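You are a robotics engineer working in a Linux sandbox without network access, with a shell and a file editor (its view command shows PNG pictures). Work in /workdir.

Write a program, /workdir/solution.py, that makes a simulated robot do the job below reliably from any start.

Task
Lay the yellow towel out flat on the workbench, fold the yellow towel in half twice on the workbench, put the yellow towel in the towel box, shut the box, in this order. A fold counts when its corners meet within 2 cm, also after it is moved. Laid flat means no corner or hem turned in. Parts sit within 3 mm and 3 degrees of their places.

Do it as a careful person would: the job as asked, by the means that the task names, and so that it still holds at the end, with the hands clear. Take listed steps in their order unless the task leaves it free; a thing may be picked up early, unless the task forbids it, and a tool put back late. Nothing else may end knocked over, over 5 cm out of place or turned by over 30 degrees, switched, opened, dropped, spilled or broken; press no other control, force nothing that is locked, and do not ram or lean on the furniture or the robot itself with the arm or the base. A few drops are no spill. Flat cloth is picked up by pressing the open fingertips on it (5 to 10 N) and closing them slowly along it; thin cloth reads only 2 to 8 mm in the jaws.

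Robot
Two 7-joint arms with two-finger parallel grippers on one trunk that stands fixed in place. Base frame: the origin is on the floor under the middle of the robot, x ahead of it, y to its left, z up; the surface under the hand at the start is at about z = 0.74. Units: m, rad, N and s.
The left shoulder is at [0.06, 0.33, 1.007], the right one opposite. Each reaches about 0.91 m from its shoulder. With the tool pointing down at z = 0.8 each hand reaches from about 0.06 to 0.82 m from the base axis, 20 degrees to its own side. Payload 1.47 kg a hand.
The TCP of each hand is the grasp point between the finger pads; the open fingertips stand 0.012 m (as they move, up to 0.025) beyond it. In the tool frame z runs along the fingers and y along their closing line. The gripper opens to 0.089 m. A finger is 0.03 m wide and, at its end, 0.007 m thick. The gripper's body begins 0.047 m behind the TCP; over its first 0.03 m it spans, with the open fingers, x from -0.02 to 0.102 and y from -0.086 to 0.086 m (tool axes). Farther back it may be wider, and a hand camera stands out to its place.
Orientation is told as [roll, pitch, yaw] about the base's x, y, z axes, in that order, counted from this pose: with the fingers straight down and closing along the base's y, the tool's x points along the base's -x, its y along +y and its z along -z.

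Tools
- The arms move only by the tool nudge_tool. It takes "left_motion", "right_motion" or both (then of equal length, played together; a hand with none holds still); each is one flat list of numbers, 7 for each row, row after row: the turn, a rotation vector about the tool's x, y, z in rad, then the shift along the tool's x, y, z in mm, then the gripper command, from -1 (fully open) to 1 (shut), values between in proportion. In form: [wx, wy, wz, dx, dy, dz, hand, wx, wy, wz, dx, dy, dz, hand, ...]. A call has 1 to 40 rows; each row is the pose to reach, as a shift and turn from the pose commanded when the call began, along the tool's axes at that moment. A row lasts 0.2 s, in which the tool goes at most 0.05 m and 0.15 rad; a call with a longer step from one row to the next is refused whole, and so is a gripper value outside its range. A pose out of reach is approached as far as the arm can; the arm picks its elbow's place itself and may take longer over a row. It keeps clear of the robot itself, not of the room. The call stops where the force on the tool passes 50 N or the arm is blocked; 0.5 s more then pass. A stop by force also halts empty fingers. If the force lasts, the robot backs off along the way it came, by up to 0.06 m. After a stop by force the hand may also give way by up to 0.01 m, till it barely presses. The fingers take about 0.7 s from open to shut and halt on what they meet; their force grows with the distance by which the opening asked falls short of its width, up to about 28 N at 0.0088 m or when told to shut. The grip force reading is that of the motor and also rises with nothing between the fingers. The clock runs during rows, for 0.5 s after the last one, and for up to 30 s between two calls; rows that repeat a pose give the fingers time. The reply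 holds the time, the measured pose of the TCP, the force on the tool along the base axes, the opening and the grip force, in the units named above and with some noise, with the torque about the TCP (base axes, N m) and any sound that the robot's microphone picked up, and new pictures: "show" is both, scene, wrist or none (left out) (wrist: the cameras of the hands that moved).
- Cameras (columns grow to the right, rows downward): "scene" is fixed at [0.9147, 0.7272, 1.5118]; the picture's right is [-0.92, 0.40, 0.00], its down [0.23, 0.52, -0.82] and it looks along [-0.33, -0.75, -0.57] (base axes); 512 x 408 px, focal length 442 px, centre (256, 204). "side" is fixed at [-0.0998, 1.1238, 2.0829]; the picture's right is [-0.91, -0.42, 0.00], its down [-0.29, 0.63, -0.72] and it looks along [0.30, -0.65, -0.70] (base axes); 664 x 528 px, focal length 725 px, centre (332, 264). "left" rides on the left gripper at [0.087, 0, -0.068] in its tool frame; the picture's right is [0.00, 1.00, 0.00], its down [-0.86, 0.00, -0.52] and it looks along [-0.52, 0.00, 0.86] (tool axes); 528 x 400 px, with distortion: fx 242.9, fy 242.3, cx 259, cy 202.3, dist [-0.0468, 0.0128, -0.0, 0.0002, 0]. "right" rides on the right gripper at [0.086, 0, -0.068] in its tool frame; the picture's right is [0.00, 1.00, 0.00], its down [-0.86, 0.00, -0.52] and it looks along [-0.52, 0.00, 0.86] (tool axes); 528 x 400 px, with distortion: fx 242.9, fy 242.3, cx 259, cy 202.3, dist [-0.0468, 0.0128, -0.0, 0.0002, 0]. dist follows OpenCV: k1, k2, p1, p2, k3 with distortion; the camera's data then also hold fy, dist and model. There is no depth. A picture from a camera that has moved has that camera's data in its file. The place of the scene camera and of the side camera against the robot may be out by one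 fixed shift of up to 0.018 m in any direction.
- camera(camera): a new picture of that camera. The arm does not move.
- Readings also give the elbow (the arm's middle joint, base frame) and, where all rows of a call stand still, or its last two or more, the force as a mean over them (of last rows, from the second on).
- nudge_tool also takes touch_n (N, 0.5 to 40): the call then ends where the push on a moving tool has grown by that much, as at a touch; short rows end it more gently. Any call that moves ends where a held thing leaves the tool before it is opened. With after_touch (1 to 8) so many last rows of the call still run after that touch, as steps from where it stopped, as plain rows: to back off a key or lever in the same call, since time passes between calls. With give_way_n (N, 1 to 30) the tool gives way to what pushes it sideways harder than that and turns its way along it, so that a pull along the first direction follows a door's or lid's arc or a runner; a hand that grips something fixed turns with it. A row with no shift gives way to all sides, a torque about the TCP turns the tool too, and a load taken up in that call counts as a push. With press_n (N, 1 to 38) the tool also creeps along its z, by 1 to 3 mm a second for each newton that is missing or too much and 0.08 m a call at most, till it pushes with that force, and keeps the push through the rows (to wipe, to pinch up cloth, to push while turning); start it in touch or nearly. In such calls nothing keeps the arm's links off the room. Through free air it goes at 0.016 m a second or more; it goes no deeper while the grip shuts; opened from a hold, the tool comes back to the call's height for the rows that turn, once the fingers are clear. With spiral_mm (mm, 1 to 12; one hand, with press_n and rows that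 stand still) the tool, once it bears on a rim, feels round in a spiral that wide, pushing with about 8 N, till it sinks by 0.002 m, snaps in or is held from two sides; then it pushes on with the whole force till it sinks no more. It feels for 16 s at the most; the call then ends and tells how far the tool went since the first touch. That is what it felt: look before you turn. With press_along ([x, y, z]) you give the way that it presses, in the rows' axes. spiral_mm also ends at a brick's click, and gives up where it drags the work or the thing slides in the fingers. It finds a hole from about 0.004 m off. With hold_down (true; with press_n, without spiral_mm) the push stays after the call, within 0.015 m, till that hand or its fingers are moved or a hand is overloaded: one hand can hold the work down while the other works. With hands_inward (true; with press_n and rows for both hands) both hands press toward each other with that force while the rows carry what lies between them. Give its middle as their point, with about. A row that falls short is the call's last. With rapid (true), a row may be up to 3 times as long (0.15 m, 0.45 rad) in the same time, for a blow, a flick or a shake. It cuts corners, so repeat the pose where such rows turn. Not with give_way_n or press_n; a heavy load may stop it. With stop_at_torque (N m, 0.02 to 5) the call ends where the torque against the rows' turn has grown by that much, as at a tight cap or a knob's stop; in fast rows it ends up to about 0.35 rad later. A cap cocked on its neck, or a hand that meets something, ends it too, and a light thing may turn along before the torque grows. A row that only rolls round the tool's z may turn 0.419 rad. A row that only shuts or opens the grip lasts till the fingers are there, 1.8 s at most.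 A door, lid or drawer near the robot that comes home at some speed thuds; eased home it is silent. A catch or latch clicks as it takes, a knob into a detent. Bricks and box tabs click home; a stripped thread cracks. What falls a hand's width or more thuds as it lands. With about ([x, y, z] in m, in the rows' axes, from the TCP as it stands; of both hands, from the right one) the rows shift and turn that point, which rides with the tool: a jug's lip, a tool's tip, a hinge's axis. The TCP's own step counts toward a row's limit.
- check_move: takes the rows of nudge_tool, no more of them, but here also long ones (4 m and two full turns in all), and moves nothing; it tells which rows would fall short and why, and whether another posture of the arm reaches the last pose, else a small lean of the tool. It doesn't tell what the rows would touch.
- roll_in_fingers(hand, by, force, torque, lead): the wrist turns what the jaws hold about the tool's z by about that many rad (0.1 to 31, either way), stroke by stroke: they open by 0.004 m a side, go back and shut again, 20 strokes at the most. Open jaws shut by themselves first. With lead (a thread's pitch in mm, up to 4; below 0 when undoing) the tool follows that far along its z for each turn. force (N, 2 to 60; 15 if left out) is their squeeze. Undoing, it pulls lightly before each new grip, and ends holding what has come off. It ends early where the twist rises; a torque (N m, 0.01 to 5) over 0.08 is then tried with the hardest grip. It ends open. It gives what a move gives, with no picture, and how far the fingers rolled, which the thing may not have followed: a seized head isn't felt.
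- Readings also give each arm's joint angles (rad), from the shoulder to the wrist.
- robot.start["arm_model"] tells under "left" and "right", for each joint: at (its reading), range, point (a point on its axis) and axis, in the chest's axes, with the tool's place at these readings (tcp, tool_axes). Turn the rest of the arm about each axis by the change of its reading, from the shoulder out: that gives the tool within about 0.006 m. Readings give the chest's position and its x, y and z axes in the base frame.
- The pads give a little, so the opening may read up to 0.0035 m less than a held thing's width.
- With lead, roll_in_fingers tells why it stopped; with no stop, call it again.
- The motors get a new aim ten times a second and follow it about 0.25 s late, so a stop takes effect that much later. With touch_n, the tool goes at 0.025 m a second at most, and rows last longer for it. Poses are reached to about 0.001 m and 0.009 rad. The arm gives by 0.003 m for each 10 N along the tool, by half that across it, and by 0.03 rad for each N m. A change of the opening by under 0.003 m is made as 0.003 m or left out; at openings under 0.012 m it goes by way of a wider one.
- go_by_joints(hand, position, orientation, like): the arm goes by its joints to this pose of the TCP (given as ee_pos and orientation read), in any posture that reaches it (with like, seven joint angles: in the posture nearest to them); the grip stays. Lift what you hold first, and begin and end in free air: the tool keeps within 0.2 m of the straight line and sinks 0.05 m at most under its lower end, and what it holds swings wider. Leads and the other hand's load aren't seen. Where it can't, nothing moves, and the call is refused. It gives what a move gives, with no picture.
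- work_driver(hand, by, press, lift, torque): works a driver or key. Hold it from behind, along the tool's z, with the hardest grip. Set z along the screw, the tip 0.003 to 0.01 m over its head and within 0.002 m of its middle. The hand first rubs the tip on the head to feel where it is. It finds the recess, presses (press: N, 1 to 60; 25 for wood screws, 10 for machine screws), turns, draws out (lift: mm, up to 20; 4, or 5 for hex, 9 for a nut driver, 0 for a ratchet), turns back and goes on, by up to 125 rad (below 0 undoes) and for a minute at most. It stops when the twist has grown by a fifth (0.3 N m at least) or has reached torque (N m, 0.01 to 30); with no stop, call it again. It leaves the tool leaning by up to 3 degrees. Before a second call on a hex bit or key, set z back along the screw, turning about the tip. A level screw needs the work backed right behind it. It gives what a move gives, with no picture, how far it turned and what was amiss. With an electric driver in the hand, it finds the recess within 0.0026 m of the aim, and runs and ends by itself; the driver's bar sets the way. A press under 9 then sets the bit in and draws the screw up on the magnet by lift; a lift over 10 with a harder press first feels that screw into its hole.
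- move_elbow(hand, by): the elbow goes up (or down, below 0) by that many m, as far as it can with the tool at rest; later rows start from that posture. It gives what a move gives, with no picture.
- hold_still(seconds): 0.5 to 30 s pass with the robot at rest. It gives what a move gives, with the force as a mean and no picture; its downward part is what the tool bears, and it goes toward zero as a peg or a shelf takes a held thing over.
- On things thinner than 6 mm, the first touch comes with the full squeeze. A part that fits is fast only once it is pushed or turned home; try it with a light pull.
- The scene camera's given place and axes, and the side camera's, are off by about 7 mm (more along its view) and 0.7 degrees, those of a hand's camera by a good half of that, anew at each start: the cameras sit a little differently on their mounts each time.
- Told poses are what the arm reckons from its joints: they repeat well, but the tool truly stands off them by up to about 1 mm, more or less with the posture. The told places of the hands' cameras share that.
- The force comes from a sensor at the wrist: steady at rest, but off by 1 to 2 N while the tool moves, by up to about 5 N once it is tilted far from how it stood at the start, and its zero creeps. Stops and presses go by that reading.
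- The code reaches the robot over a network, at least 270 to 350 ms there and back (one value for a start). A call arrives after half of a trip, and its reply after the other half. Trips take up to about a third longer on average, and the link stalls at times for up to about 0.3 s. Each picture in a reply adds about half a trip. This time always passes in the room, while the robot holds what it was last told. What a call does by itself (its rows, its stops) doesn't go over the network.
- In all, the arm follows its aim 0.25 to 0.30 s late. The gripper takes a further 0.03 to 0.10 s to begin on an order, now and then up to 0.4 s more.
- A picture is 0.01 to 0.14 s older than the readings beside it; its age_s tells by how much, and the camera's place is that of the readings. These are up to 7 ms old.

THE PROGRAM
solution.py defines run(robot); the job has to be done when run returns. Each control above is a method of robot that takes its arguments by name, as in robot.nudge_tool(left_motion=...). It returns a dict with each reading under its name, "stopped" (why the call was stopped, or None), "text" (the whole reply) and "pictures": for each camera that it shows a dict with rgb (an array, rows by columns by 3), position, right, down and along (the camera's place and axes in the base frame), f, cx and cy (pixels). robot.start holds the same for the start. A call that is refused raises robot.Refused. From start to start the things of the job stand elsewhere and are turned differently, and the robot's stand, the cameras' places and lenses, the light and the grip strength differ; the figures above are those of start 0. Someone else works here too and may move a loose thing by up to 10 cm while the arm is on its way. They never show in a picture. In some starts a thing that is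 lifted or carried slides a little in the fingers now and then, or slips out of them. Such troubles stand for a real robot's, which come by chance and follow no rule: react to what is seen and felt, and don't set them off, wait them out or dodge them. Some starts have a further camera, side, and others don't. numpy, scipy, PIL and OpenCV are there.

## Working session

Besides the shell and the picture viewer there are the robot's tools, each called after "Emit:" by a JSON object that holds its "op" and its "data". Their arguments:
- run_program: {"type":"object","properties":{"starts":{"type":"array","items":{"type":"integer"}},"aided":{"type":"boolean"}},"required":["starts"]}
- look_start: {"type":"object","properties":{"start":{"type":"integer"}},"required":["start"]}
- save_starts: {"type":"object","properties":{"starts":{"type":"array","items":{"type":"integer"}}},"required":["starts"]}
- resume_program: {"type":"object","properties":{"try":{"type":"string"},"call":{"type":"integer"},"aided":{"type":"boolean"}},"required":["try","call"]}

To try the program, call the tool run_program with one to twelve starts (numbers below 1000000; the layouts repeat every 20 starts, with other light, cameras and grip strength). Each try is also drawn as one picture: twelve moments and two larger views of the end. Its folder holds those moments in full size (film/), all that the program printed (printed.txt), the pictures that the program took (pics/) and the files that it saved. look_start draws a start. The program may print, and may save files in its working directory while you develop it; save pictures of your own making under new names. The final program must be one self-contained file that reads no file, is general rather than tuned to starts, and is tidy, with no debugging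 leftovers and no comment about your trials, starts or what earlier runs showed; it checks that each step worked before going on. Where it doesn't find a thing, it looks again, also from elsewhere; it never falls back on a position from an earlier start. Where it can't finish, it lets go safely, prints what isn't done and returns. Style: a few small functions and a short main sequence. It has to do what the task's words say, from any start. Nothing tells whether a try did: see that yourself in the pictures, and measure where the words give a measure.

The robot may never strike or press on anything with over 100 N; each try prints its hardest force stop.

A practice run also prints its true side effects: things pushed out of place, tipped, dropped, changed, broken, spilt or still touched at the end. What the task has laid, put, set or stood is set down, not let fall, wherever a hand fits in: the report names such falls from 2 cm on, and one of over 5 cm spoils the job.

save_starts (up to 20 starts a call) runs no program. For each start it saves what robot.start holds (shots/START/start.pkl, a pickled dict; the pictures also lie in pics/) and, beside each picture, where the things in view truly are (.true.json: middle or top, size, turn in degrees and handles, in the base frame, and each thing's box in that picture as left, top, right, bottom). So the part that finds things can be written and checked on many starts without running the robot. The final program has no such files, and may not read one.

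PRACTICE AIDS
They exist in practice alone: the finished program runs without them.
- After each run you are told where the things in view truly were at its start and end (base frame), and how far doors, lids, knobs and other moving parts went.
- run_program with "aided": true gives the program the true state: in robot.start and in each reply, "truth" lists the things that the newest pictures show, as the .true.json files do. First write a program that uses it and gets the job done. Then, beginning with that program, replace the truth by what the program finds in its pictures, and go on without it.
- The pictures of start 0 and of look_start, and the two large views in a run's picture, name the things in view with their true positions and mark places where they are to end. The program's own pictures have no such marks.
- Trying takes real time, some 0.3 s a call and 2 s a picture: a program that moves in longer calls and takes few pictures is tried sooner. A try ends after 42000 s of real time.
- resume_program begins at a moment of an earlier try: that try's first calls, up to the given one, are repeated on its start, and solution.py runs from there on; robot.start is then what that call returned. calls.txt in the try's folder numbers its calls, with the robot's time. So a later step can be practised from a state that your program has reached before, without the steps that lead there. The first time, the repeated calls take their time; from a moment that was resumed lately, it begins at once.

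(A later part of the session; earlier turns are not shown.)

```bash
cd /workdir && ls -la . src dev runs && cat src/a_rig.py
```

```text
.:
total 76
drwxr-xr-x  9 agent agent  4096 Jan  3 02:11 .
drwxr-xr-x 22 root  root   4096 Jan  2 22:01 ..
drwxr-xr-x  2 agent agent  4096 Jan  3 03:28 dev
drwxr-xr-x  2 agent agent  4096 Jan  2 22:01 pics
drwxr-xr-x 13 agent agent  4096 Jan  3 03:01 runs
drwxr-xr-x 22 agent agent  4096 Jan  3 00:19 shots
-rw-r--r--  1 agent agent 33173 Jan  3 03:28 solution.py
drwxr-xr-x  2 agent agent  4096 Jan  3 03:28 src
drwxr-xr-x  3 agent agent  4096 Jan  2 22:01 start0
drwxr-xr-x  2 agent agent  4096 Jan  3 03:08 v

dev:
total 128
drwxr-xr-x 2 agent agent 4096 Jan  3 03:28 .
drwxr-xr-x 9 agent agent 4096 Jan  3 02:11 ..
-rw-r--r-- 1 agent agent 1071 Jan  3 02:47 col.py
-rw-r--r-- 1 agent agent 2516 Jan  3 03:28 dbg.py
-rw-r--r-- 1 agent agent  449 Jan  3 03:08 dists.py
-rw-r--r-- 1 agent agent  386 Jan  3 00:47 dv.py
-rw-r--r-- 1 agent agent  688 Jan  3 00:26 e1.py
-rw-r--r-- 1 agent agent 1523 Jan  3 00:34 e2.py
-rw-r--r-- 1 agent agent 1114 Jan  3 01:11 e3.py
-rw-r--r-- 1 agent agent 1754 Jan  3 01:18 e4.py
-rw-r--r-- 1 agent agent 1715 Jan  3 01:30 e5.py
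-rw-r--r-- 1 agent agent 1906 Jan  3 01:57 e6.py
-rw-r--r-- 1 agent agent  967 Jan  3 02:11 e7.py
-rw-r--r-- 1 agent agent 1181 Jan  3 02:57 e8.py
-rw-r--r-- 1 agent agent 2280 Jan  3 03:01 e9.py
-rw-r--r-- 1 agent agent  210 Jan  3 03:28 f1.py
-rwxr-xr-x 1 agent agent  226 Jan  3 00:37 last.sh
-rw-r--r-- 1 agent agent 7538 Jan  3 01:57 lib.py
-rwxr-xr-x 1 agent agent   68 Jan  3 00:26 mk.sh
-rwxr-xr-x 1 agent agent  178 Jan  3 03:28 mk2.sh
-rwxr-xr-x 1 agent agent  644 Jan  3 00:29 mont.py
-rw-r--r-- 1 agent agent  736 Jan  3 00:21 sheet.py
-rw-r--r-- 1 agent agent 1687 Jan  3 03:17 t1.py
-rw-r--r-- 1 agent agent  756 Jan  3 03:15 t2.py
-rw-r--r-- 1 agent agent 1210 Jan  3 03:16 t3.py
-rw-r--r-- 1 agent agent  479 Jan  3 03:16 t4.py
-rw-r--r-- 1 agent agent 1584 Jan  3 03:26 t5.py
-rw-r--r-- 1 agent agent  842 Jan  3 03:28 t6.py
-rw-r--r-- 1 agent agent  375 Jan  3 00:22 truths.py
-rw-r--r-- 1 agent agent  962 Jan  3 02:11 x.py
-rw-r--r-- 1 agent agent 1066 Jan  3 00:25 zoom0.py

runs:
total 52
drwxr-xr-x 13 agent agent 4096 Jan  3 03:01 .
drwxr-xr-x  9 agent agent 4096 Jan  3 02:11 ..
drwxr-xr-x  4 agent agent 4096 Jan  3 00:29 002_start9
drwxr-xr-x  4 agent agent 4096 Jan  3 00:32 003_start9
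drwxr-xr-x  4 agent agent 4096 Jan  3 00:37 004_start9
drwxr-xr-x  4 agent agent 4096 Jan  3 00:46 005_start9
drwxr-xr-x  4 agent agent 4096 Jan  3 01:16 006_start9
drwxr-xr-x  4 agent agent 4096 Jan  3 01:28 007_start9
drwxr-xr-x  4 agent agent 4096 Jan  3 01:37 008_start9
drwxr-xr-x  4 agent agent 4096 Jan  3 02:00 009_start9
drwxr-xr-x  4 agent agent 4096 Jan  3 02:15 010_start9
drwxr-xr-x  4 agent agent 4096 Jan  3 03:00 011_start9
drwxr-xr-x  4 agent agent 4096 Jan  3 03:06 012_start9

src:
total 48
drwxr-xr-x 2 agent agent 4096 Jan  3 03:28 .
drwxr-xr-x 9 agent agent 4096 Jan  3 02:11 ..
-rw-r--r-- 1 agent agent 8951 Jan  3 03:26 a_rig.py
-rw-r--r-- 1 agent agent 8911 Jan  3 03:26 b_see.py
-rw-r--r-- 1 agent agent 5317 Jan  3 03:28 c_find.py
-rw-r--r-- 1 agent agent 7268 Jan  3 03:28 d_flat.py
"""Spreads a crumpled towel, folds it twice, lays it in its box and puts the lid on."""
from collections import namedtuple
from itertools import combinations

import cv2
import numpy as np
from scipy.ndimage import gaussian_filter1d, minimum_filter1d
from scipy.optimize import least_squares
from scipy.spatial.transform import Rotation

# ---------------------------------------------------------------- the robot

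HANDS = ("left", "right")
SIDE = {"left": 1.0, "right": -1.0}
SHOULDER = {h: np.array([0.06, 0.33 * SIDE[h], 1.007]) for h in HANDS}
FINGERS_DOWN = np.diag([-1.0, 1.0, -1.0])
UP = np.array([0.0, 0.0, 1.0])
WIDE = 0.089          # full opening of the jaws
FINGER = 0.007        # thickness of a fingertip
BENCH = 0.74
EASY_POSTURE = [0.0, 0.0, 0.0, 1.8, 0.0, 1.4, 0.0]
CLEAR = 0.88          # an empty hand passes over everything at this height


class Trouble(Exception):
    """A step did not go as planned."""


class OutOfReach(Trouble):
    """An arm could not follow its way."""


def vec(*values):
    return np.array(values, float)


def unit(v):
    return v / np.linalg.norm(v)


def heading(v):
    return np.arctan2(v[1], v[0])


def along(angle):
    return vec(np.cos(angle), np.sin(angle))


def wrapped(angle, period=2 * np.pi):
    return (angle + period / 2) % period - period / 2


def tip_length(gap):
    """How far the fingertips stand beyond the TCP at this opening."""
    return 0.012 + 0.055 * (np.sqrt(1 - ((gap / 2 - 0.009) / 0.055) ** 2) - 0.764)


def pose(xy, z, yaw, gap, lean=(0.0, 0.0)):
    """A hand pose; lean is the level direction the fingers point in, times the angle."""
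    return vec(xy[0], xy[1], z, yaw, lean[0], lean[1], gap)


def changed(old, xy=None, z=None, yaw=None, gap=None, lean=None, rise=0.0):
    return pose(old[:2] if xy is None else xy, (old[2] if z is None else z) + rise,
                old[3] if yaw is None else yaw, old[6] if gap is None else gap,
                old[4:6] if lean is None else lean)


def axes_of(p):
    turn = Rotation.from_rotvec([p[5], -p[4], 0]) * Rotation.from_rotvec([0, 0, p[3]])
    return turn.as_matrix() @ FINGERS_DOWN


def overreach(hand, p):
    """By how much the wrist would be too far from the shoulder."""
    z = axes_of(p)[:, 2]
    d = SHOULDER[hand] - p[:3] + 0.247 * z
    return np.hypot(d @ z, np.linalg.norm(d - (d @ z) * z) - 0.076) - 0.632


def within_reach(hand, p):
    """The pose, leaning away from the shoulder as far as its reach needs."""
    p, out = p.copy(), unit(p[:2] - SHOULDER[hand][:2])
    for _ in range(120):
        if overreach(hand, p) <= 0:
            break
        p[4:6] += 0.01 * out
    return p


def closing_yaw(direction):
    """A yaw with which the jaws close along a direction."""
    return heading(direction) - np.pi / 2


def half_turns(hand, *stations):
    """The half turns to add to the yaws of (xy, yaw) stations to keep the wrist in mid-range."""
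    turns = [yaw - heading(xy[:2] - SHOULDER[hand][:2]) for xy, yaw in stations]
    return np.pi * np.round(SIDE[hand] - (max(turns) + min(turns)) / (2 * np.pi))


def other(hand):
    return HANDS[hand == "left"]


class Rig:
    """Moves the hands through way points given in the base frame."""

    def __init__(self, robot):
        self.robot, self.reply = robot, robot.start
        self.aim, self.sent, self.mount = {}, {}, {h: np.zeros(6) for h in HANDS}
        for hand in HANDS:
            self.take_reading(hand, 0.0 if self.reply[hand + "_gripper_force"] > 2 else self.gap(hand))

    def gap(self, hand):
        return self.reply[hand + "_grip_width"]

    def force(self, hand):
        return np.array(self.reply[hand + "_ft_force"])

    def measured(self, hand):
        turn = Rotation.from_euler("xyz", self.reply[hand + "_orientation"])
        return np.array(self.reply[hand + "_ee_pos"]), turn.as_matrix() @ FINGERS_DOWN

    def take_reading(self, hand, gap):
        position, axes = self.sent[hand] = self.measured(hand)
        level = axes[:2, 2]
        lean = level * np.arccos(-axes[2, 2]) / max(np.linalg.norm(level), 1e-9)
        x = Rotation.from_rotvec([-lean[1], lean[0], 0]).apply(axes[:, 0])
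        near = self.aim[hand][3] if hand in self.aim else 2.2 * SIDE[hand]
        self.aim[hand] = pose(position, position[2], near + wrapped(heading(-x) - near), gap, lean)

    def rows(self, hand, poses):
        origin, axes = self.sent[hand]
        flat = []
        for p in poses:
            flat += [*Rotation.from_matrix(axes.T @ axes_of(p)).as_rotvec(),
                     *(1000 * axes.T @ (p[:3] - origin)), np.clip(1 - 2 * p[6] / WIDE, -1, 1)]
        return [float(v) for v in flat]

    def play(self, paths, **options):
        """Runs one row for each pose; tells whether a touch that was asked for ended it."""
        for start in range(0, len(next(iter(paths.values()))), 40):
            part = {h: path[start:start + 40] for h, path in paths.items()}
            real = {h: [within_reach(h, p) for p in path] for h, path in part.items()}
            self.reply = self.robot.nudge_tool(**{h + "_motion": self.rows(h, real[h]) for h in part}, **options)
            stopped, short = self.reply["stopped"], "out of reach" in self.reply["text"]
            for hand in part:
                end = real[hand][-1]
                self.aim[hand], self.sent[hand] = part[hand][-1], (end[:3], axes_of(end))
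                if stopped or short or np.linalg.norm(self.measured(hand)[0] - end[:3]) > 0.012:
                    self.take_reading(hand, end[6])
            if stopped and "as was asked" in stopped:
                return True
            if stopped or short:
                raise Trouble(stopped) if stopped else OutOfReach("a pose is out of reach")
        return False

    def move(self, ways, speed=0.22, rest=0, **options):
        """Takes each hand through its list of poses; the hands pass their way points together."""
        paths = {h: [self.aim[h]] for h in ways}
        for k in range(max(map(len, ways.values()))):
            legs = {h: (paths[h][-1], way[min(k, len(way) - 1)]) for h, way in ways.items()}
            steps = max(self.steps(h, a, b, speed) for h, (a, b) in legs.items())
            if any(np.abs(b - a).max() > 1e-5 for a, b in legs.values()):
                for hand, (a, b) in legs.items():
                    paths[hand] += list(np.linspace(a, b, steps + 1)[1:])
        return self.play({h: path[1:] + path[-1:] * rest for h, path in paths.items()}, **options)

    @staticmethod
    def steps(hand, a, b, speed):
        steps = max(1, int(np.ceil(np.linalg.norm((b - a)[:3]) / (0.2 * speed))), int(np.ceil(abs(b[3] - a[3]) / 0.13)))
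        while True:
            turns = Rotation.from_matrix([axes_of(within_reach(hand, p)) for p in np.linspace(a, b, steps + 1)])
            if (turns[:-1].inv() * turns[1:]).magnitude().max() < 0.135:
                return steps
            steps += 1 + steps // 8

    def travel(self, goals):
        """Takes empty hands over the things on the bench to their goals; an idle hand makes room."""
        for hand in HANDS:
            if hand not in goals:
                now, room = self.aim[hand], SIDE[hand] * goals[other(hand)][1] + 0.42
                if SIDE[hand] * now[1] < room or now[2] < CLEAR:
                    y = SIDE[hand] * min(max(room, SIDE[hand] * now[1]), 0.68)
                    goals = {**goals, hand: pose((0.40, y), 1.0, SIDE[hand] * np.pi, WIDE)}
        high = lambda p: changed(p, z=max(p[2], CLEAR))
        try:
            self.move({h: [high(self.aim[h]), high(p), p] for h, p in goals.items()}, speed=0.24)
        except OutOfReach:
            for hand in sorted(goals, key=lambda h: -SIDE[h] * (goals[h][1] - self.aim[h][1])):
                self.swing(hand, high(goals[hand]))
            self.move({h: [p] for h, p in goals.items()})

    def swing(self, hand, goal):
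        """Goes to a pose by the joints, in a posture far from their ends."""
        real = within_reach(hand, goal)
        angles = Rotation.from_matrix(axes_of(real) @ FINGERS_DOWN).as_euler("xyz")
        try:
            self.reply = self.robot.go_by_joints(hand=hand, position=real[:3].tolist(), orientation=angles.tolist(), like=EASY_POSTURE)
        except self.robot.Refused as refusal:
            raise Trouble(f"the {hand} arm finds no way: {refusal}")
        self.aim[hand] = goal
        self.take_reading(hand, goal[6])

    def set_gap(self, hands, gap):
        self.play({h: [changed(self.aim[h], gap=gap)] for h in hands})

    def touch_down(self, hand, lowest, force=4):
        """Lowers the hand gently; tells whether it met something."""
        return self.move({hand: [changed(self.aim[hand], z=lowest)]}, speed=0.025, touch_n=force)

    def holds(self, hand):
        return self.aim[hand][6] == 0 and self.gap(hand) > 0.0015

    def look(self, hand):
        return View(self.robot.camera(camera=hand)["pictures"][hand], self.mount[hand])
```

```bash
cd /workdir && cat src/b_see.py
```

```text
# ---------------------------------------------------------------- pictures

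BOX = vec(0.25, 0.19)         # outer size of the box and of its lid
RIM = BENCH + 0.055
PLATE, PLUG = 0.006, 0.005    # thickness of the lid's plate and of the plug under it
KNOB = 0.03
TOWEL = vec(0.40, 0.277)
LAYER = 0.004
BLUR = 0.7                    # pixels by which an outline lies inside the true edge


class View:
    """A picture with its camera's geometry and the colours of the things in it."""

    def __init__(self, picture, mount=np.zeros(6)):
        self.told = np.array(picture["position"]), np.column_stack([picture[k] for k in ("right", "down", "along")])
        self.lens = np.array([[picture["f"], 0, picture["cx"]], [0, picture.get("fy", picture["f"]), picture["cy"]], [0, 0, 1.0]])
        self.dist = np.array(picture.get("dist", np.zeros(5)), float)
        self.remount(mount)
        rgb = cv2.GaussianBlur(np.asarray(picture["rgb"], np.float32), (0, 0), 0.7) + 1
        top, low = rgb.max(2), rgb.min(2)
        grey = (top - low < 0.25 * top) & (top > np.percentile(top, 35)) & (top < 250)
        rgb /= np.median(rgb[grey], 0) if grey.sum() > 500 else np.median(rgb)
        red, green, blue = cv2.resize(rgb, None, fx=2, fy=2, interpolation=cv2.INTER_LINEAR).transpose(2, 0, 1)
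        warmth, near = red - blue, np.ones((11, 11))
        core = (warmth > 0.33 * red) & (warmth > 0.06)
        warm = core | (cv2.dilate(core.astype(np.uint8), near) > 0) & (warmth > 0.5 * cv2.dilate(warmth, near))
        reddish = red - green > 0.40 * warmth
        self.richness = warmth / red
        self.masks = {"towel": warm & ~reddish, "wood": warm & reddish,
                      "tray": (warmth < -0.25 * blue) & (blue > 0.3),
                      "pale": (np.abs(warmth) < 0.2 * red) & (red > 0.5),
                      "dark": (np.maximum(red, blue) < 0.33) & ~warm}

    def remount(self, mount):
        """Corrects the told place of the camera by a small turn and shift in its own axes."""
        position, axes = self.told
        self.position, self.axes = position + axes @ mount[3:], axes @ Rotation.from_rotvec(mount[:3]).as_matrix()

    def slopes(self, pixels):
        return cv2.undistortPoints(np.reshape(pixels, (-1, 1, 2)).astype(float), self.lens, self.dist)[:, 0]

    def on_plane(self, slopes, z):
        rays = np.column_stack([slopes, np.ones(len(slopes))]) @ self.axes.T
        return (self.position + rays * ((z - self.position[2]) / np.minimum(rays[:, 2:], -0.05)))[:, :2]

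    def slopes_to(self, points):
        local = (points - self.position) @ self.axes
        return local[:, :2] / np.maximum(local[:, 2:], 0.01)

    def shows(self, colour, xy, z):
        """For each point at height z, whether the picture has this colour there."""
        slopes = self.slopes_to(np.column_stack([xy, np.full(len(xy), z)])).clip(-1.6, 1.6)
        pixels = cv2.projectPoints(np.column_stack([slopes, np.ones(len(xy))]), np.zeros(3), np.zeros(3), self.lens, self.dist)[0]
        mask = np.pad(self.masks[colour], 1)
        column, row = np.clip(2 * pixels[:, 0] + 2, 0, vec(*mask.shape[::-1]) - 1).astype(int).T
        return mask[row, column]

    def patches(self, colour, z):
        """The patches of a colour that may lie on the bench, the largest first."""
        opened = lambda name, size: cv2.morphologyEx(self.masks[name].astype(np.uint8), cv2.MORPH_OPEN, np.ones((size, size)))
        hidden = cv2.dilate(opened("dark", 13), np.ones((11, 11)))
        hidden[:3], hidden[-3:], hidden[:, :3], hidden[:, -3:] = 1, 1, 1, 1
        found = []
        for contour in cv2.findContours(opened(colour, 3), cv2.RETR_EXTERNAL, cv2.CHAIN_APPROX_NONE)[0]:
            pixels = contour[:, 0]
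            if len(pixels) < 80:
                continue
            inside = cv2.drawContours(np.zeros_like(hidden), [contour], 0, 1, -1) > 0
            if colour != "towel" or np.percentile(self.richness[inside], 75) > 0.52:
                found.append(Patch(self, self.slopes(pixels / 2 - 0.25), hidden[pixels[:, 1], pixels[:, 0]] == 0, z))
        return sorted((p for p in found if 0.2 < p.middle[0] < 1.05 and abs(p.middle[1]) < 0.9), key=lambda p: -p.area)


class Patch:
    """The outline of a patch of colour; where it is not clear, something hides its true edge."""

    def __init__(self, view, slopes, clear, z):
        self.view, self.slopes, self.clear = view, slopes, clear
        self.outline = view.on_plane(slopes, z)
        self.area = cv2.contourArea(self.outline.astype(np.float32))
        middle, size, angle = cv2.minAreaRect(self.outline.astype(np.float32))
        self.middle, self.size = vec(*middle), np.sort(size)[::-1]
        self.yaw = np.radians(angle) + (size[0] < size[1]) * np.pi / 2


def block_corners(place, size, heights):
    """The corners of an upright block at place = (x, y, yaw)."""
    length, width = along(place[2]) * size[0] / 2, along(place[2] + np.pi / 2) * size[1] / 2
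    return np.array([[*(place[:2] + a * length + b * width), z] for z in heights for a, b in ((1, 1), (-1, 1), (-1, -1), (1, -1))])


def outline_gaps(patch, corners):
    """How many pixels each clear point of the outline lies outside the picture of a block."""
    points = patch.view.slopes_to(corners)
    hull = points[cv2.convexHull(points.astype(np.float32), returnPoints=False)[:, 0]]
    edges = np.roll(hull, -1, 0) - hull
    normals = edges[:, ::-1] * (1, -1) / np.linalg.norm(edges, axis=1, keepdims=True)
    return (patch.slopes[patch.clear][::3] @ normals.T - (hull * normals).sum(1)).max(1) * patch.view.lens[0, 0]


def softened(gaps, scale):
    return np.sign(gaps) * scale * np.sqrt(np.log1p((gaps / scale) ** 2))


def fit_block(patch, place, heights):
    """The place of a block as large as the box that explains a patch, and the share of its outline that agrees."""
    def gaps(q):
        return outline_gaps(patch, block_corners(q[:3], BOX, vec(*heights) + q[3])) + BLUR

    q = vec(*place, 0)
    for scale in (8, 0.7):
        q = least_squares(lambda q: np.append(softened(gaps(q), scale), q[3] / 0.001), q, x_scale=0.004).x
    return q[:3], np.mean(np.abs(gaps(q)) < 2)


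def fit_mount(patches, place):
    """The correction of a camera's told place with which its views of the box agree, and the box's place."""
    def errors(q, scale):
        for patch in patches:
            patch.view.remount(q[:6])
        corners = block_corners(q[6:9], BOX, (BENCH, RIM))
        gaps = np.concatenate([outline_gaps(patch, corners) + q[9] for patch in patches])
        return np.concatenate([softened(gaps, scale), q[:3] / 0.0017, q[3:6] / 0.001])

    q = vec(*np.zeros(6), *place, BLUR)
    for scale in (4, 0.7):
        fit = least_squares(errors, q, args=(scale,), x_scale=[0.004] * 9 + [1])
        q = fit.x
    return q[:6], q[6:9], np.mean(np.abs(fit.fun) < 1)


Corner = namedtuple("Corner", "tip inward opening blunt flaw")


def ring_of(outline, step=0.002):
    """The outline as evenly spaced points, counter-clockwise."""
    points = gaussian_filter1d(outline, 1.5, axis=0, mode="wrap")
    if cv2.contourArea(points.astype(np.float32), oriented=True) < 0:
        points = points[::-1]
    points = np.vstack([points, points[:1]])
    way = np.append(0, np.linalg.norm(np.diff(points, axis=0), axis=1).cumsum())
    return np.column_stack([np.interp(np.arange(0, way[-1], step), way, points[:, k]) for k in (0, 1)])


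def line_through(points):
    """A point on the best line, its direction from the first point to the last, and the points' scatter."""
    middle = points.mean(0)
    _, spread, axes = np.linalg.svd(points - middle)
    return middle, axes[0] * np.sign(axes[0] @ (points[-1] - points[0])), spread[1] / np.sqrt(len(points))


def corners_of(outline):
    """The tips of an outline; the flaw tells how unlike a crisp, square cloth corner each one is."""
    ring = ring_of(outline)
    angle = (heading((np.roll(ring, 13, 0) - ring).T) - heading((np.roll(ring, -13, 0) - ring).T)) % (2 * np.pi)
    corners = []
    for i in np.flatnonzero((angle == minimum_filter1d(angle, 17, mode="wrap")) & (angle < 2.45)):
        (a, u, rough_u), (b, v, rough_v) = (line_through(ring.take(i + way * np.arange(4, 24), 0, mode="wrap")) for way in (1, -1))
        opening = (heading(v) - heading(u)) % (2 * np.pi)
        inward = unit(ring.take(i + np.arange(-20, 21), 0, mode="wrap").mean(0) - ring[i])
        near = ring.take(i + np.arange(-6, 7), 0, mode="wrap")
        tip = near[np.argmin(near @ inward)]
        meeting = a + u * np.linalg.lstsq(np.column_stack([u, -v]), b - a, rcond=None)[0][0]
        blunt = np.linalg.norm(meeting - tip)
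        flaw = min(blunt / 0.007, 2) + min((rough_u + rough_v) / 0.002, 1.5) + abs(opening - np.pi / 2) / (0.3 if opening > np.pi / 2 else 0.8)
        corners.append(Corner(tip - 0.002 * inward, inward, opening, blunt, flaw))
    return corners
```

```bash
cd /workdir && cat src/c_find.py src/d_flat.py
```

```text
# ---------------------------------------------------------------- finding things

VANTAGES = [(0.50, -0.50), (0.50, -0.15), (0.50, 0.20), (0.62, 0.45), (0.62, -0.68), (0.66, -0.1)]


def nearer_hand(xy):
    return "left" if xy[1] > 0.0 else "right"


def look_at(rig, hand, xy, height=1.05, yaw=None):
    """A view from above in which the open fingers do not hide the place."""
    yaw = SIDE[hand] * np.pi if yaw is None else yaw
    rig.travel({hand: pose(xy - 0.05 * along(yaw), height, yaw, WIDE)})
    return rig.look(hand)


def search(rig, name, pick, near, hand=None):
    """The whole outline of a thing: looks at a likely place first and then all over the bench."""
    for place in [near, *sorted(VANTAGES, key=lambda v: np.linalg.norm(v - near))]:
        for height in (1.05, 1.08, 1.14):
            patch = pick(look_at(rig, hand or nearer_hand(place), vec(*place), height))
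            if patch is None:
                break
            if patch.clear.mean() > 0.98 or height > 1.1:
                return patch
            place = np.clip(patch.middle, (0.33, -0.70), (0.70, 0.45))
        hand = None
    raise Trouble(f"the {name} is nowhere to be seen")


def wooden(view, z, with_knob):
    """The lid, which has a knob in its middle, or the box, which has none."""
    for patch in view.patches("wood", z):
        inner = patch.middle + 0.004 * np.mgrid[-10:11, -10:11].reshape(2, -1).T
        knob = np.mean(~view.shows("wood", inner, z) & ~view.shows("towel", inner, z)) > 0.04
        if 0.5 < patch.area / BOX.prod() < 1.6 and patch.size[0] < 0.34 and knob == with_knob:
            return patch


def find_block(rig, near, top, is_lid, hand=None):
    """The place (x, y, yaw) of the lid or the box."""
    name = "lid" if is_lid else "box"
    for _ in range(3):
        patch = search(rig, name, lambda view: wooden(view, top, is_lid), near[:2], hand)
        place, share = fit_block(patch, vec(*patch.middle, patch.yaw), (top - PLATE if is_lid else BENCH, top))
        if share > 0.7:
            return vec(*place[:2], wrapped(place[2], np.pi))
        near = patch.middle + (0.02, 0)
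    raise Trouble(f"the {name} is not clearly seen")


def find_lid(rig, near, hand=None):
    return find_block(rig, near, BENCH + PLUG + PLATE, True, hand)


def find_box(rig, near):
    return find_block(rig, near, RIM, False, "right")


def find_towel(rig, near, hand=None):
    def largest(view):
        return next((p for p in view.patches("towel", BENCH + LAYER) if p.area > 0.004), None)

    return search(rig, "towel", largest, near, hand)


def calibrate(rig):
    """Finds the box, and from three sides of it how the right hand's camera truly sits."""
    box = vec(*VANTAGES[0], 0)
    for _ in range(3):
        box = find_box(rig, box)
        stands = ((-0.5, (0.03, 0.02), 1.08), (-1.0, (0.02, -0.06), 1.0), (-1.5, (-0.04, 0.02), 1.08))
        patches = [wooden(look_at(rig, "right", box[:2] + shift, z, turn * np.pi), RIM, False) for turn, shift, z in stands]
        if all(patches):
            mount, box, share = fit_mount(patches, box)
            if share > 0.85:
                rig.mount["right"] = mount
                return box
    raise Trouble("the views of the box do not agree")


class Site:
    """Where the things stand, and the free strip of the bench between them."""

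    def __init__(self, rig):
        self.box = calibrate(rig)
        self.lid = find_lid(rig, vec(*VANTAGES[2]))
        self.towel = find_towel(rig, self.lid[:2] + (0.2, 0), "left")
        self.tray = self.tray_in(self.towel.view)
        self.near = 0.30

    @staticmethod
    def tray_in(view):
        parts = [p.outline for p in view.patches("tray", BENCH + 0.02)]
        return cv2.convexHull(np.vstack(parts).astype(np.float32))[:, 0] if parts else np.zeros((0, 2), np.float32)

    @staticmethod
    def footprint(place):
        return block_corners(place, BOX, [0])[:, :2].astype(np.float32)

    @property
    def right(self):
        return self.footprint(self.box)[:, 1].max()

    @property
    def left(self):
        tray = self.tray[self.tray[:, 0] < self.near + 0.33]
        return min(self.footprint(self.lid)[:, 1].min(), tray[:, 1].min(initial=1))

    @property
    def middle(self):
        """The y of the middle of the spread towel, with more room beside the tall box."""
        return self.right + TOWEL[0] / 2 + np.clip(self.left - self.right - TOWEL[0] - 0.025, 0.045, 0.08)

    def find_edge(self, view):
        """Sets how near to the robot the towel may lie on the bench."""
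        xs = np.arange(0.44, 0.25, -0.005)
        ys = np.linspace(self.right + 0.08, self.right + 0.3, 9)
        bench = [np.mean(view.shows("pale", np.column_stack([np.full(9, x), ys]), BENCH)) > 0.5 for x in xs]
        self.near = max(0.30, xs[np.argmin(bench + [False]) - 1] + 0.03)

    def room_for(self, xy, closing, gap):
        """Whether fingers that stand on the bench there miss the box, the tray and the lid."""
        def meets(outline, beyond):
            fingers = block_corners(vec(*xy, heading(closing)), (gap + 2 * beyond, 0.036), [0])[:, :2]
            return len(outline) > 2 and cv2.intersectConvexConvex(fingers.astype(np.float32), outline)[0] > 0

        return not (meets(self.footprint(self.box), 0.025) or meets(self.tray, 0.012))


# ---------------------------------------------------------------- laying the towel flat

def pinch(rig, spots, gap, highest=BENCH + 0.02):
    """Sets open fingertips on the cloth at each hand's (xy, yaw) and closes them along it."""
    rig.travel({h: pose(xy, highest + tip_length(gap), yaw, gap) for h, (xy, yaw) in spots.items()})
    for hand in spots:
        rig.touch_down(hand, BENCH + tip_length(gap) - 0.006)

    def closing(p):
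        wiggle = 0.001 * along(p[3])
        return [changed(p, xy=p[:2] + wiggle * (k % 2), gap=gap * share, rise=tip_length(gap * share) - tip_length(gap) - 0.001)
                for k, share in enumerate((1, 0.85, 0.7, 0.55, 0.4, 0))]

    rig.play({h: closing(rig.aim[h]) for h in spots})
    if not all(map(rig.holds, spots)):
        raise Trouble("the fingers found no cloth")


def carry(rig, ways, speed=0.22, **options):
    """Moves hands that hold the cloth, and checks that they still do."""
    touched = rig.move(ways, speed, **options)
    if not all(map(rig.holds, ways)):
        raise Trouble("the cloth slipped from the fingers")
    return touched


def trail(rig, site, hand, xy, yaw, gap, highest):
    """Hangs the towel from one point and draws it down onto the bench: its lowest corner ends up as a tip."""
    start = vec(site.near + 0.33, site.middle + 0.13)
    end = vec(site.near + 0.03, site.middle - 0.12 if hand == "right" else site.middle)
    yaw += half_turns(hand, (xy, yaw), (start, yaw), (end, yaw))
    pinch(rig, {hand: (xy, yaw)}, gap, highest)
    level = changed(rig.aim[hand], lean=(0, 0))
    carry(rig, {hand: [changed(level, z=0.98), changed(level, xy=start, z=1.25)]}, rest=2)
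    carry(rig, {hand: [changed(level, xy=start + 0.25 * (end - start), z=1.17), changed(level, xy=end, z=0.785)]})
    rig.set_gap([hand], 0.05)


def both_at(x, middle, spacing, z, yaws):
    return {h: pose((x, middle + SIDE[h] * spacing / 2), z, yaws[h], 0) for h in HANDS}


def in_turn(stations):
    return {h: [station[h] for station in stations] for h in HANDS}


def spread(rig, site, left, right):
    """Lifts two corners, pulls the cloth taut between them and draws it down onto the bench."""
    spots, yaws = {}, {}
    for hand, corner, partner in (("left", left, right), ("right", right, left)):
        xy, yaw = corner.tip + 0.02 * corner.inward, closing_yaw(corner.inward)
        inward = heading(partner.tip - corner.tip)
        across = inward + wrapped(yaw - inward, np.pi)
        turn = wrapped(-SIDE[hand] * 0.75 * np.pi - across)
        yaw += half_turns(hand, (xy, yaw), (vec(site.near, site.middle + SIDE[hand] * 0.17), yaw + turn))
        spots[hand], yaws[hand] = (xy, yaw), yaw + turn
    pinch(rig, spots, 0.048)
    spacing = min(np.linalg.norm(spots["left"][0] - spots["right"][0]) - 0.025, 0.42)
    up = {h: changed(rig.aim[h], lean=(0, 0), rise=0.06) for h in HANDS}
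    carry(rig, in_turn([up, both_at(site.near + 0.22, site.middle, spacing, 1.06, yaws)]))
    carry(rig, in_turn([both_at(site.near + 0.22, site.middle, 0.47, 1.06, yaws)]), 0.025, touch_n=2)
    spacing = min(rig.aim["left"][1] - rig.aim["right"][1] - 0.008, 0.38)
    way = ((0.38, 1.06), (0.28, 0.98), (0.13, 0.80), (0.03, 0.775))
    stations = [both_at(site.near + x, site.middle, spacing, z, yaws) for x, z in way]
    carry(rig, in_turn(stations[:1]), 0.15)
    carry(rig, in_turn(stations[1:]))
    rig.set_gap(HANDS, 0.05)


def square_corners(patch):
    """The outermost points of a rectangle that lies about square to the robot: near left, near right, far right, far left."""
    ring = ring_of(patch.outline)
    return np.array([ring[np.argmax(ring @ way)] for way in ((-1, 1), (-1, -1), (1, -1), (1, 1))])


def is_flat(patch):
    quad = square_corners(patch)
    sides = np.linalg.norm(quad - np.roll(quad, -1, 0), axis=1) / np.tile(TOWEL, 2)
    crisp = [c.tip for c in corners_of(patch.outline) if c.blunt < 0.009 and abs(c.opening - np.pi / 2) < 0.3]
    return (patch.area > 0.95 * TOWEL.prod() and sides.min() > 0.93 and sides.max() < 1.05
            and all(any(np.linalg.norm(q - tip) < 0.012 for tip in crisp) for q in quad))


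def can_pinch(site, hand, corner):
    xy = corner.tip + 0.02 * corner.inward
    return np.linalg.norm(xy - SHOULDER[hand][:2]) < 0.755 and xy[0] > 0.26 and site.room_for(xy, corner.inward, 0.048)


def best_pair(site, patch):
    """The two tips that are most like the ends of a long hem, or else of a diagonal."""
    pairs = []
    for left, right in combinations(sorted(corners_of(patch.outline), key=lambda c: -c.tip[1]), 2):
        length = np.linalg.norm(left.tip - right.tip)
        if length > 0.32 and left.tip[1] - right.tip[1] > 0.2 and can_pinch(site, "left", left) and can_pinch(site, "right", right):
            pairs.append((left.flaw + right.flaw + 2.5 * (length > 1.08 * TOWEL[0]), left, right))
    return min(pairs, key=lambda pair: pair[0])[1:] if pairs else None


def thickest_point(patch):
    ring = ring_of(patch.outline, 0.005).astype(np.float32)
    grid = patch.middle + 0.01 * np.mgrid[-15:16, -15:16].reshape(2, -1).T
    return max(grid, key=lambda xy: cv2.pointPolygonTest(ring, tuple(map(float, xy)), True))


def lay_flat(rig, site):
    """Opens the towel step by step; returns its outline once it lies flat."""
    tangled, areas = True, []
    for _ in range(12):
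        patch = site.towel
        if is_flat(patch):
            return patch
        tips = [c for c in corners_of(patch.outline) if can_pinch(site, "right", c)]
        pair = best_pair(site, patch)
        try:
            if tangled or not (tips or pair):
                xy = thickest_point(patch)
                trail(rig, site, nearer_hand(xy), xy, np.pi / 2, 0.06, BENCH + 0.08)
                areas = []
            elif pair:
                spread(rig, site, *pair)
            else:
                tip = max(tips, key=lambda c: np.linalg.norm(c.tip - patch.middle) - 0.01 * c.flaw)
                trail(rig, site, "right", tip.tip + 0.02 * tip.inward, closing_yaw(tip.inward), 0.048, BENCH + 0.03)
        except Trouble as trouble:
            recover(rig, site, trouble)
        site.towel = find_towel(rig, vec(site.near + 0.17, site.middle), "right")
        areas.append(site.towel.area / TOWEL.prod())
        tangled = len(areas) > 3 and max(areas[-3:]) < min(0.8, max(areas[:-3]) + 0.05)
    raise Trouble("the towel does not come to lie flat")


def recover(rig, site, trouble):
    """Sets down on the free strip whatever cloth is still held, and opens the hands."""
    print("Trying again:", trouble)
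    holding = [h for h in HANDS if rig.holds(h) and rig.aim[h][2] > 0.80]
    if len(holding) == 1:
        idle = other(holding[0])
        rig.move({idle: [changed(rig.aim[idle], gap=0.05, rise=0.05), pose((0.40, site.middle + SIDE[idle] * 0.42), 1.05, SIDE[idle] * np.pi, WIDE)]})
    if holding:
        down = {h: changed(rig.aim[h], xy=(site.near + 0.08, site.middle + SIDE[h] * 0.14), lean=(0, 0)) for h in holding}
        over = {h: changed(p, xy=p[:2] + (0.15, 0), z=max(p[2], 0.95)) for h, p in down.items()}
        rig.move({h: [over[h], changed(down[h], z=0.795)] for h in holding})
    shut = [h for h in HANDS if rig.aim[h][6] < 0.03]
    if shut:
        rig.set_gap(shut, 0.045)
```

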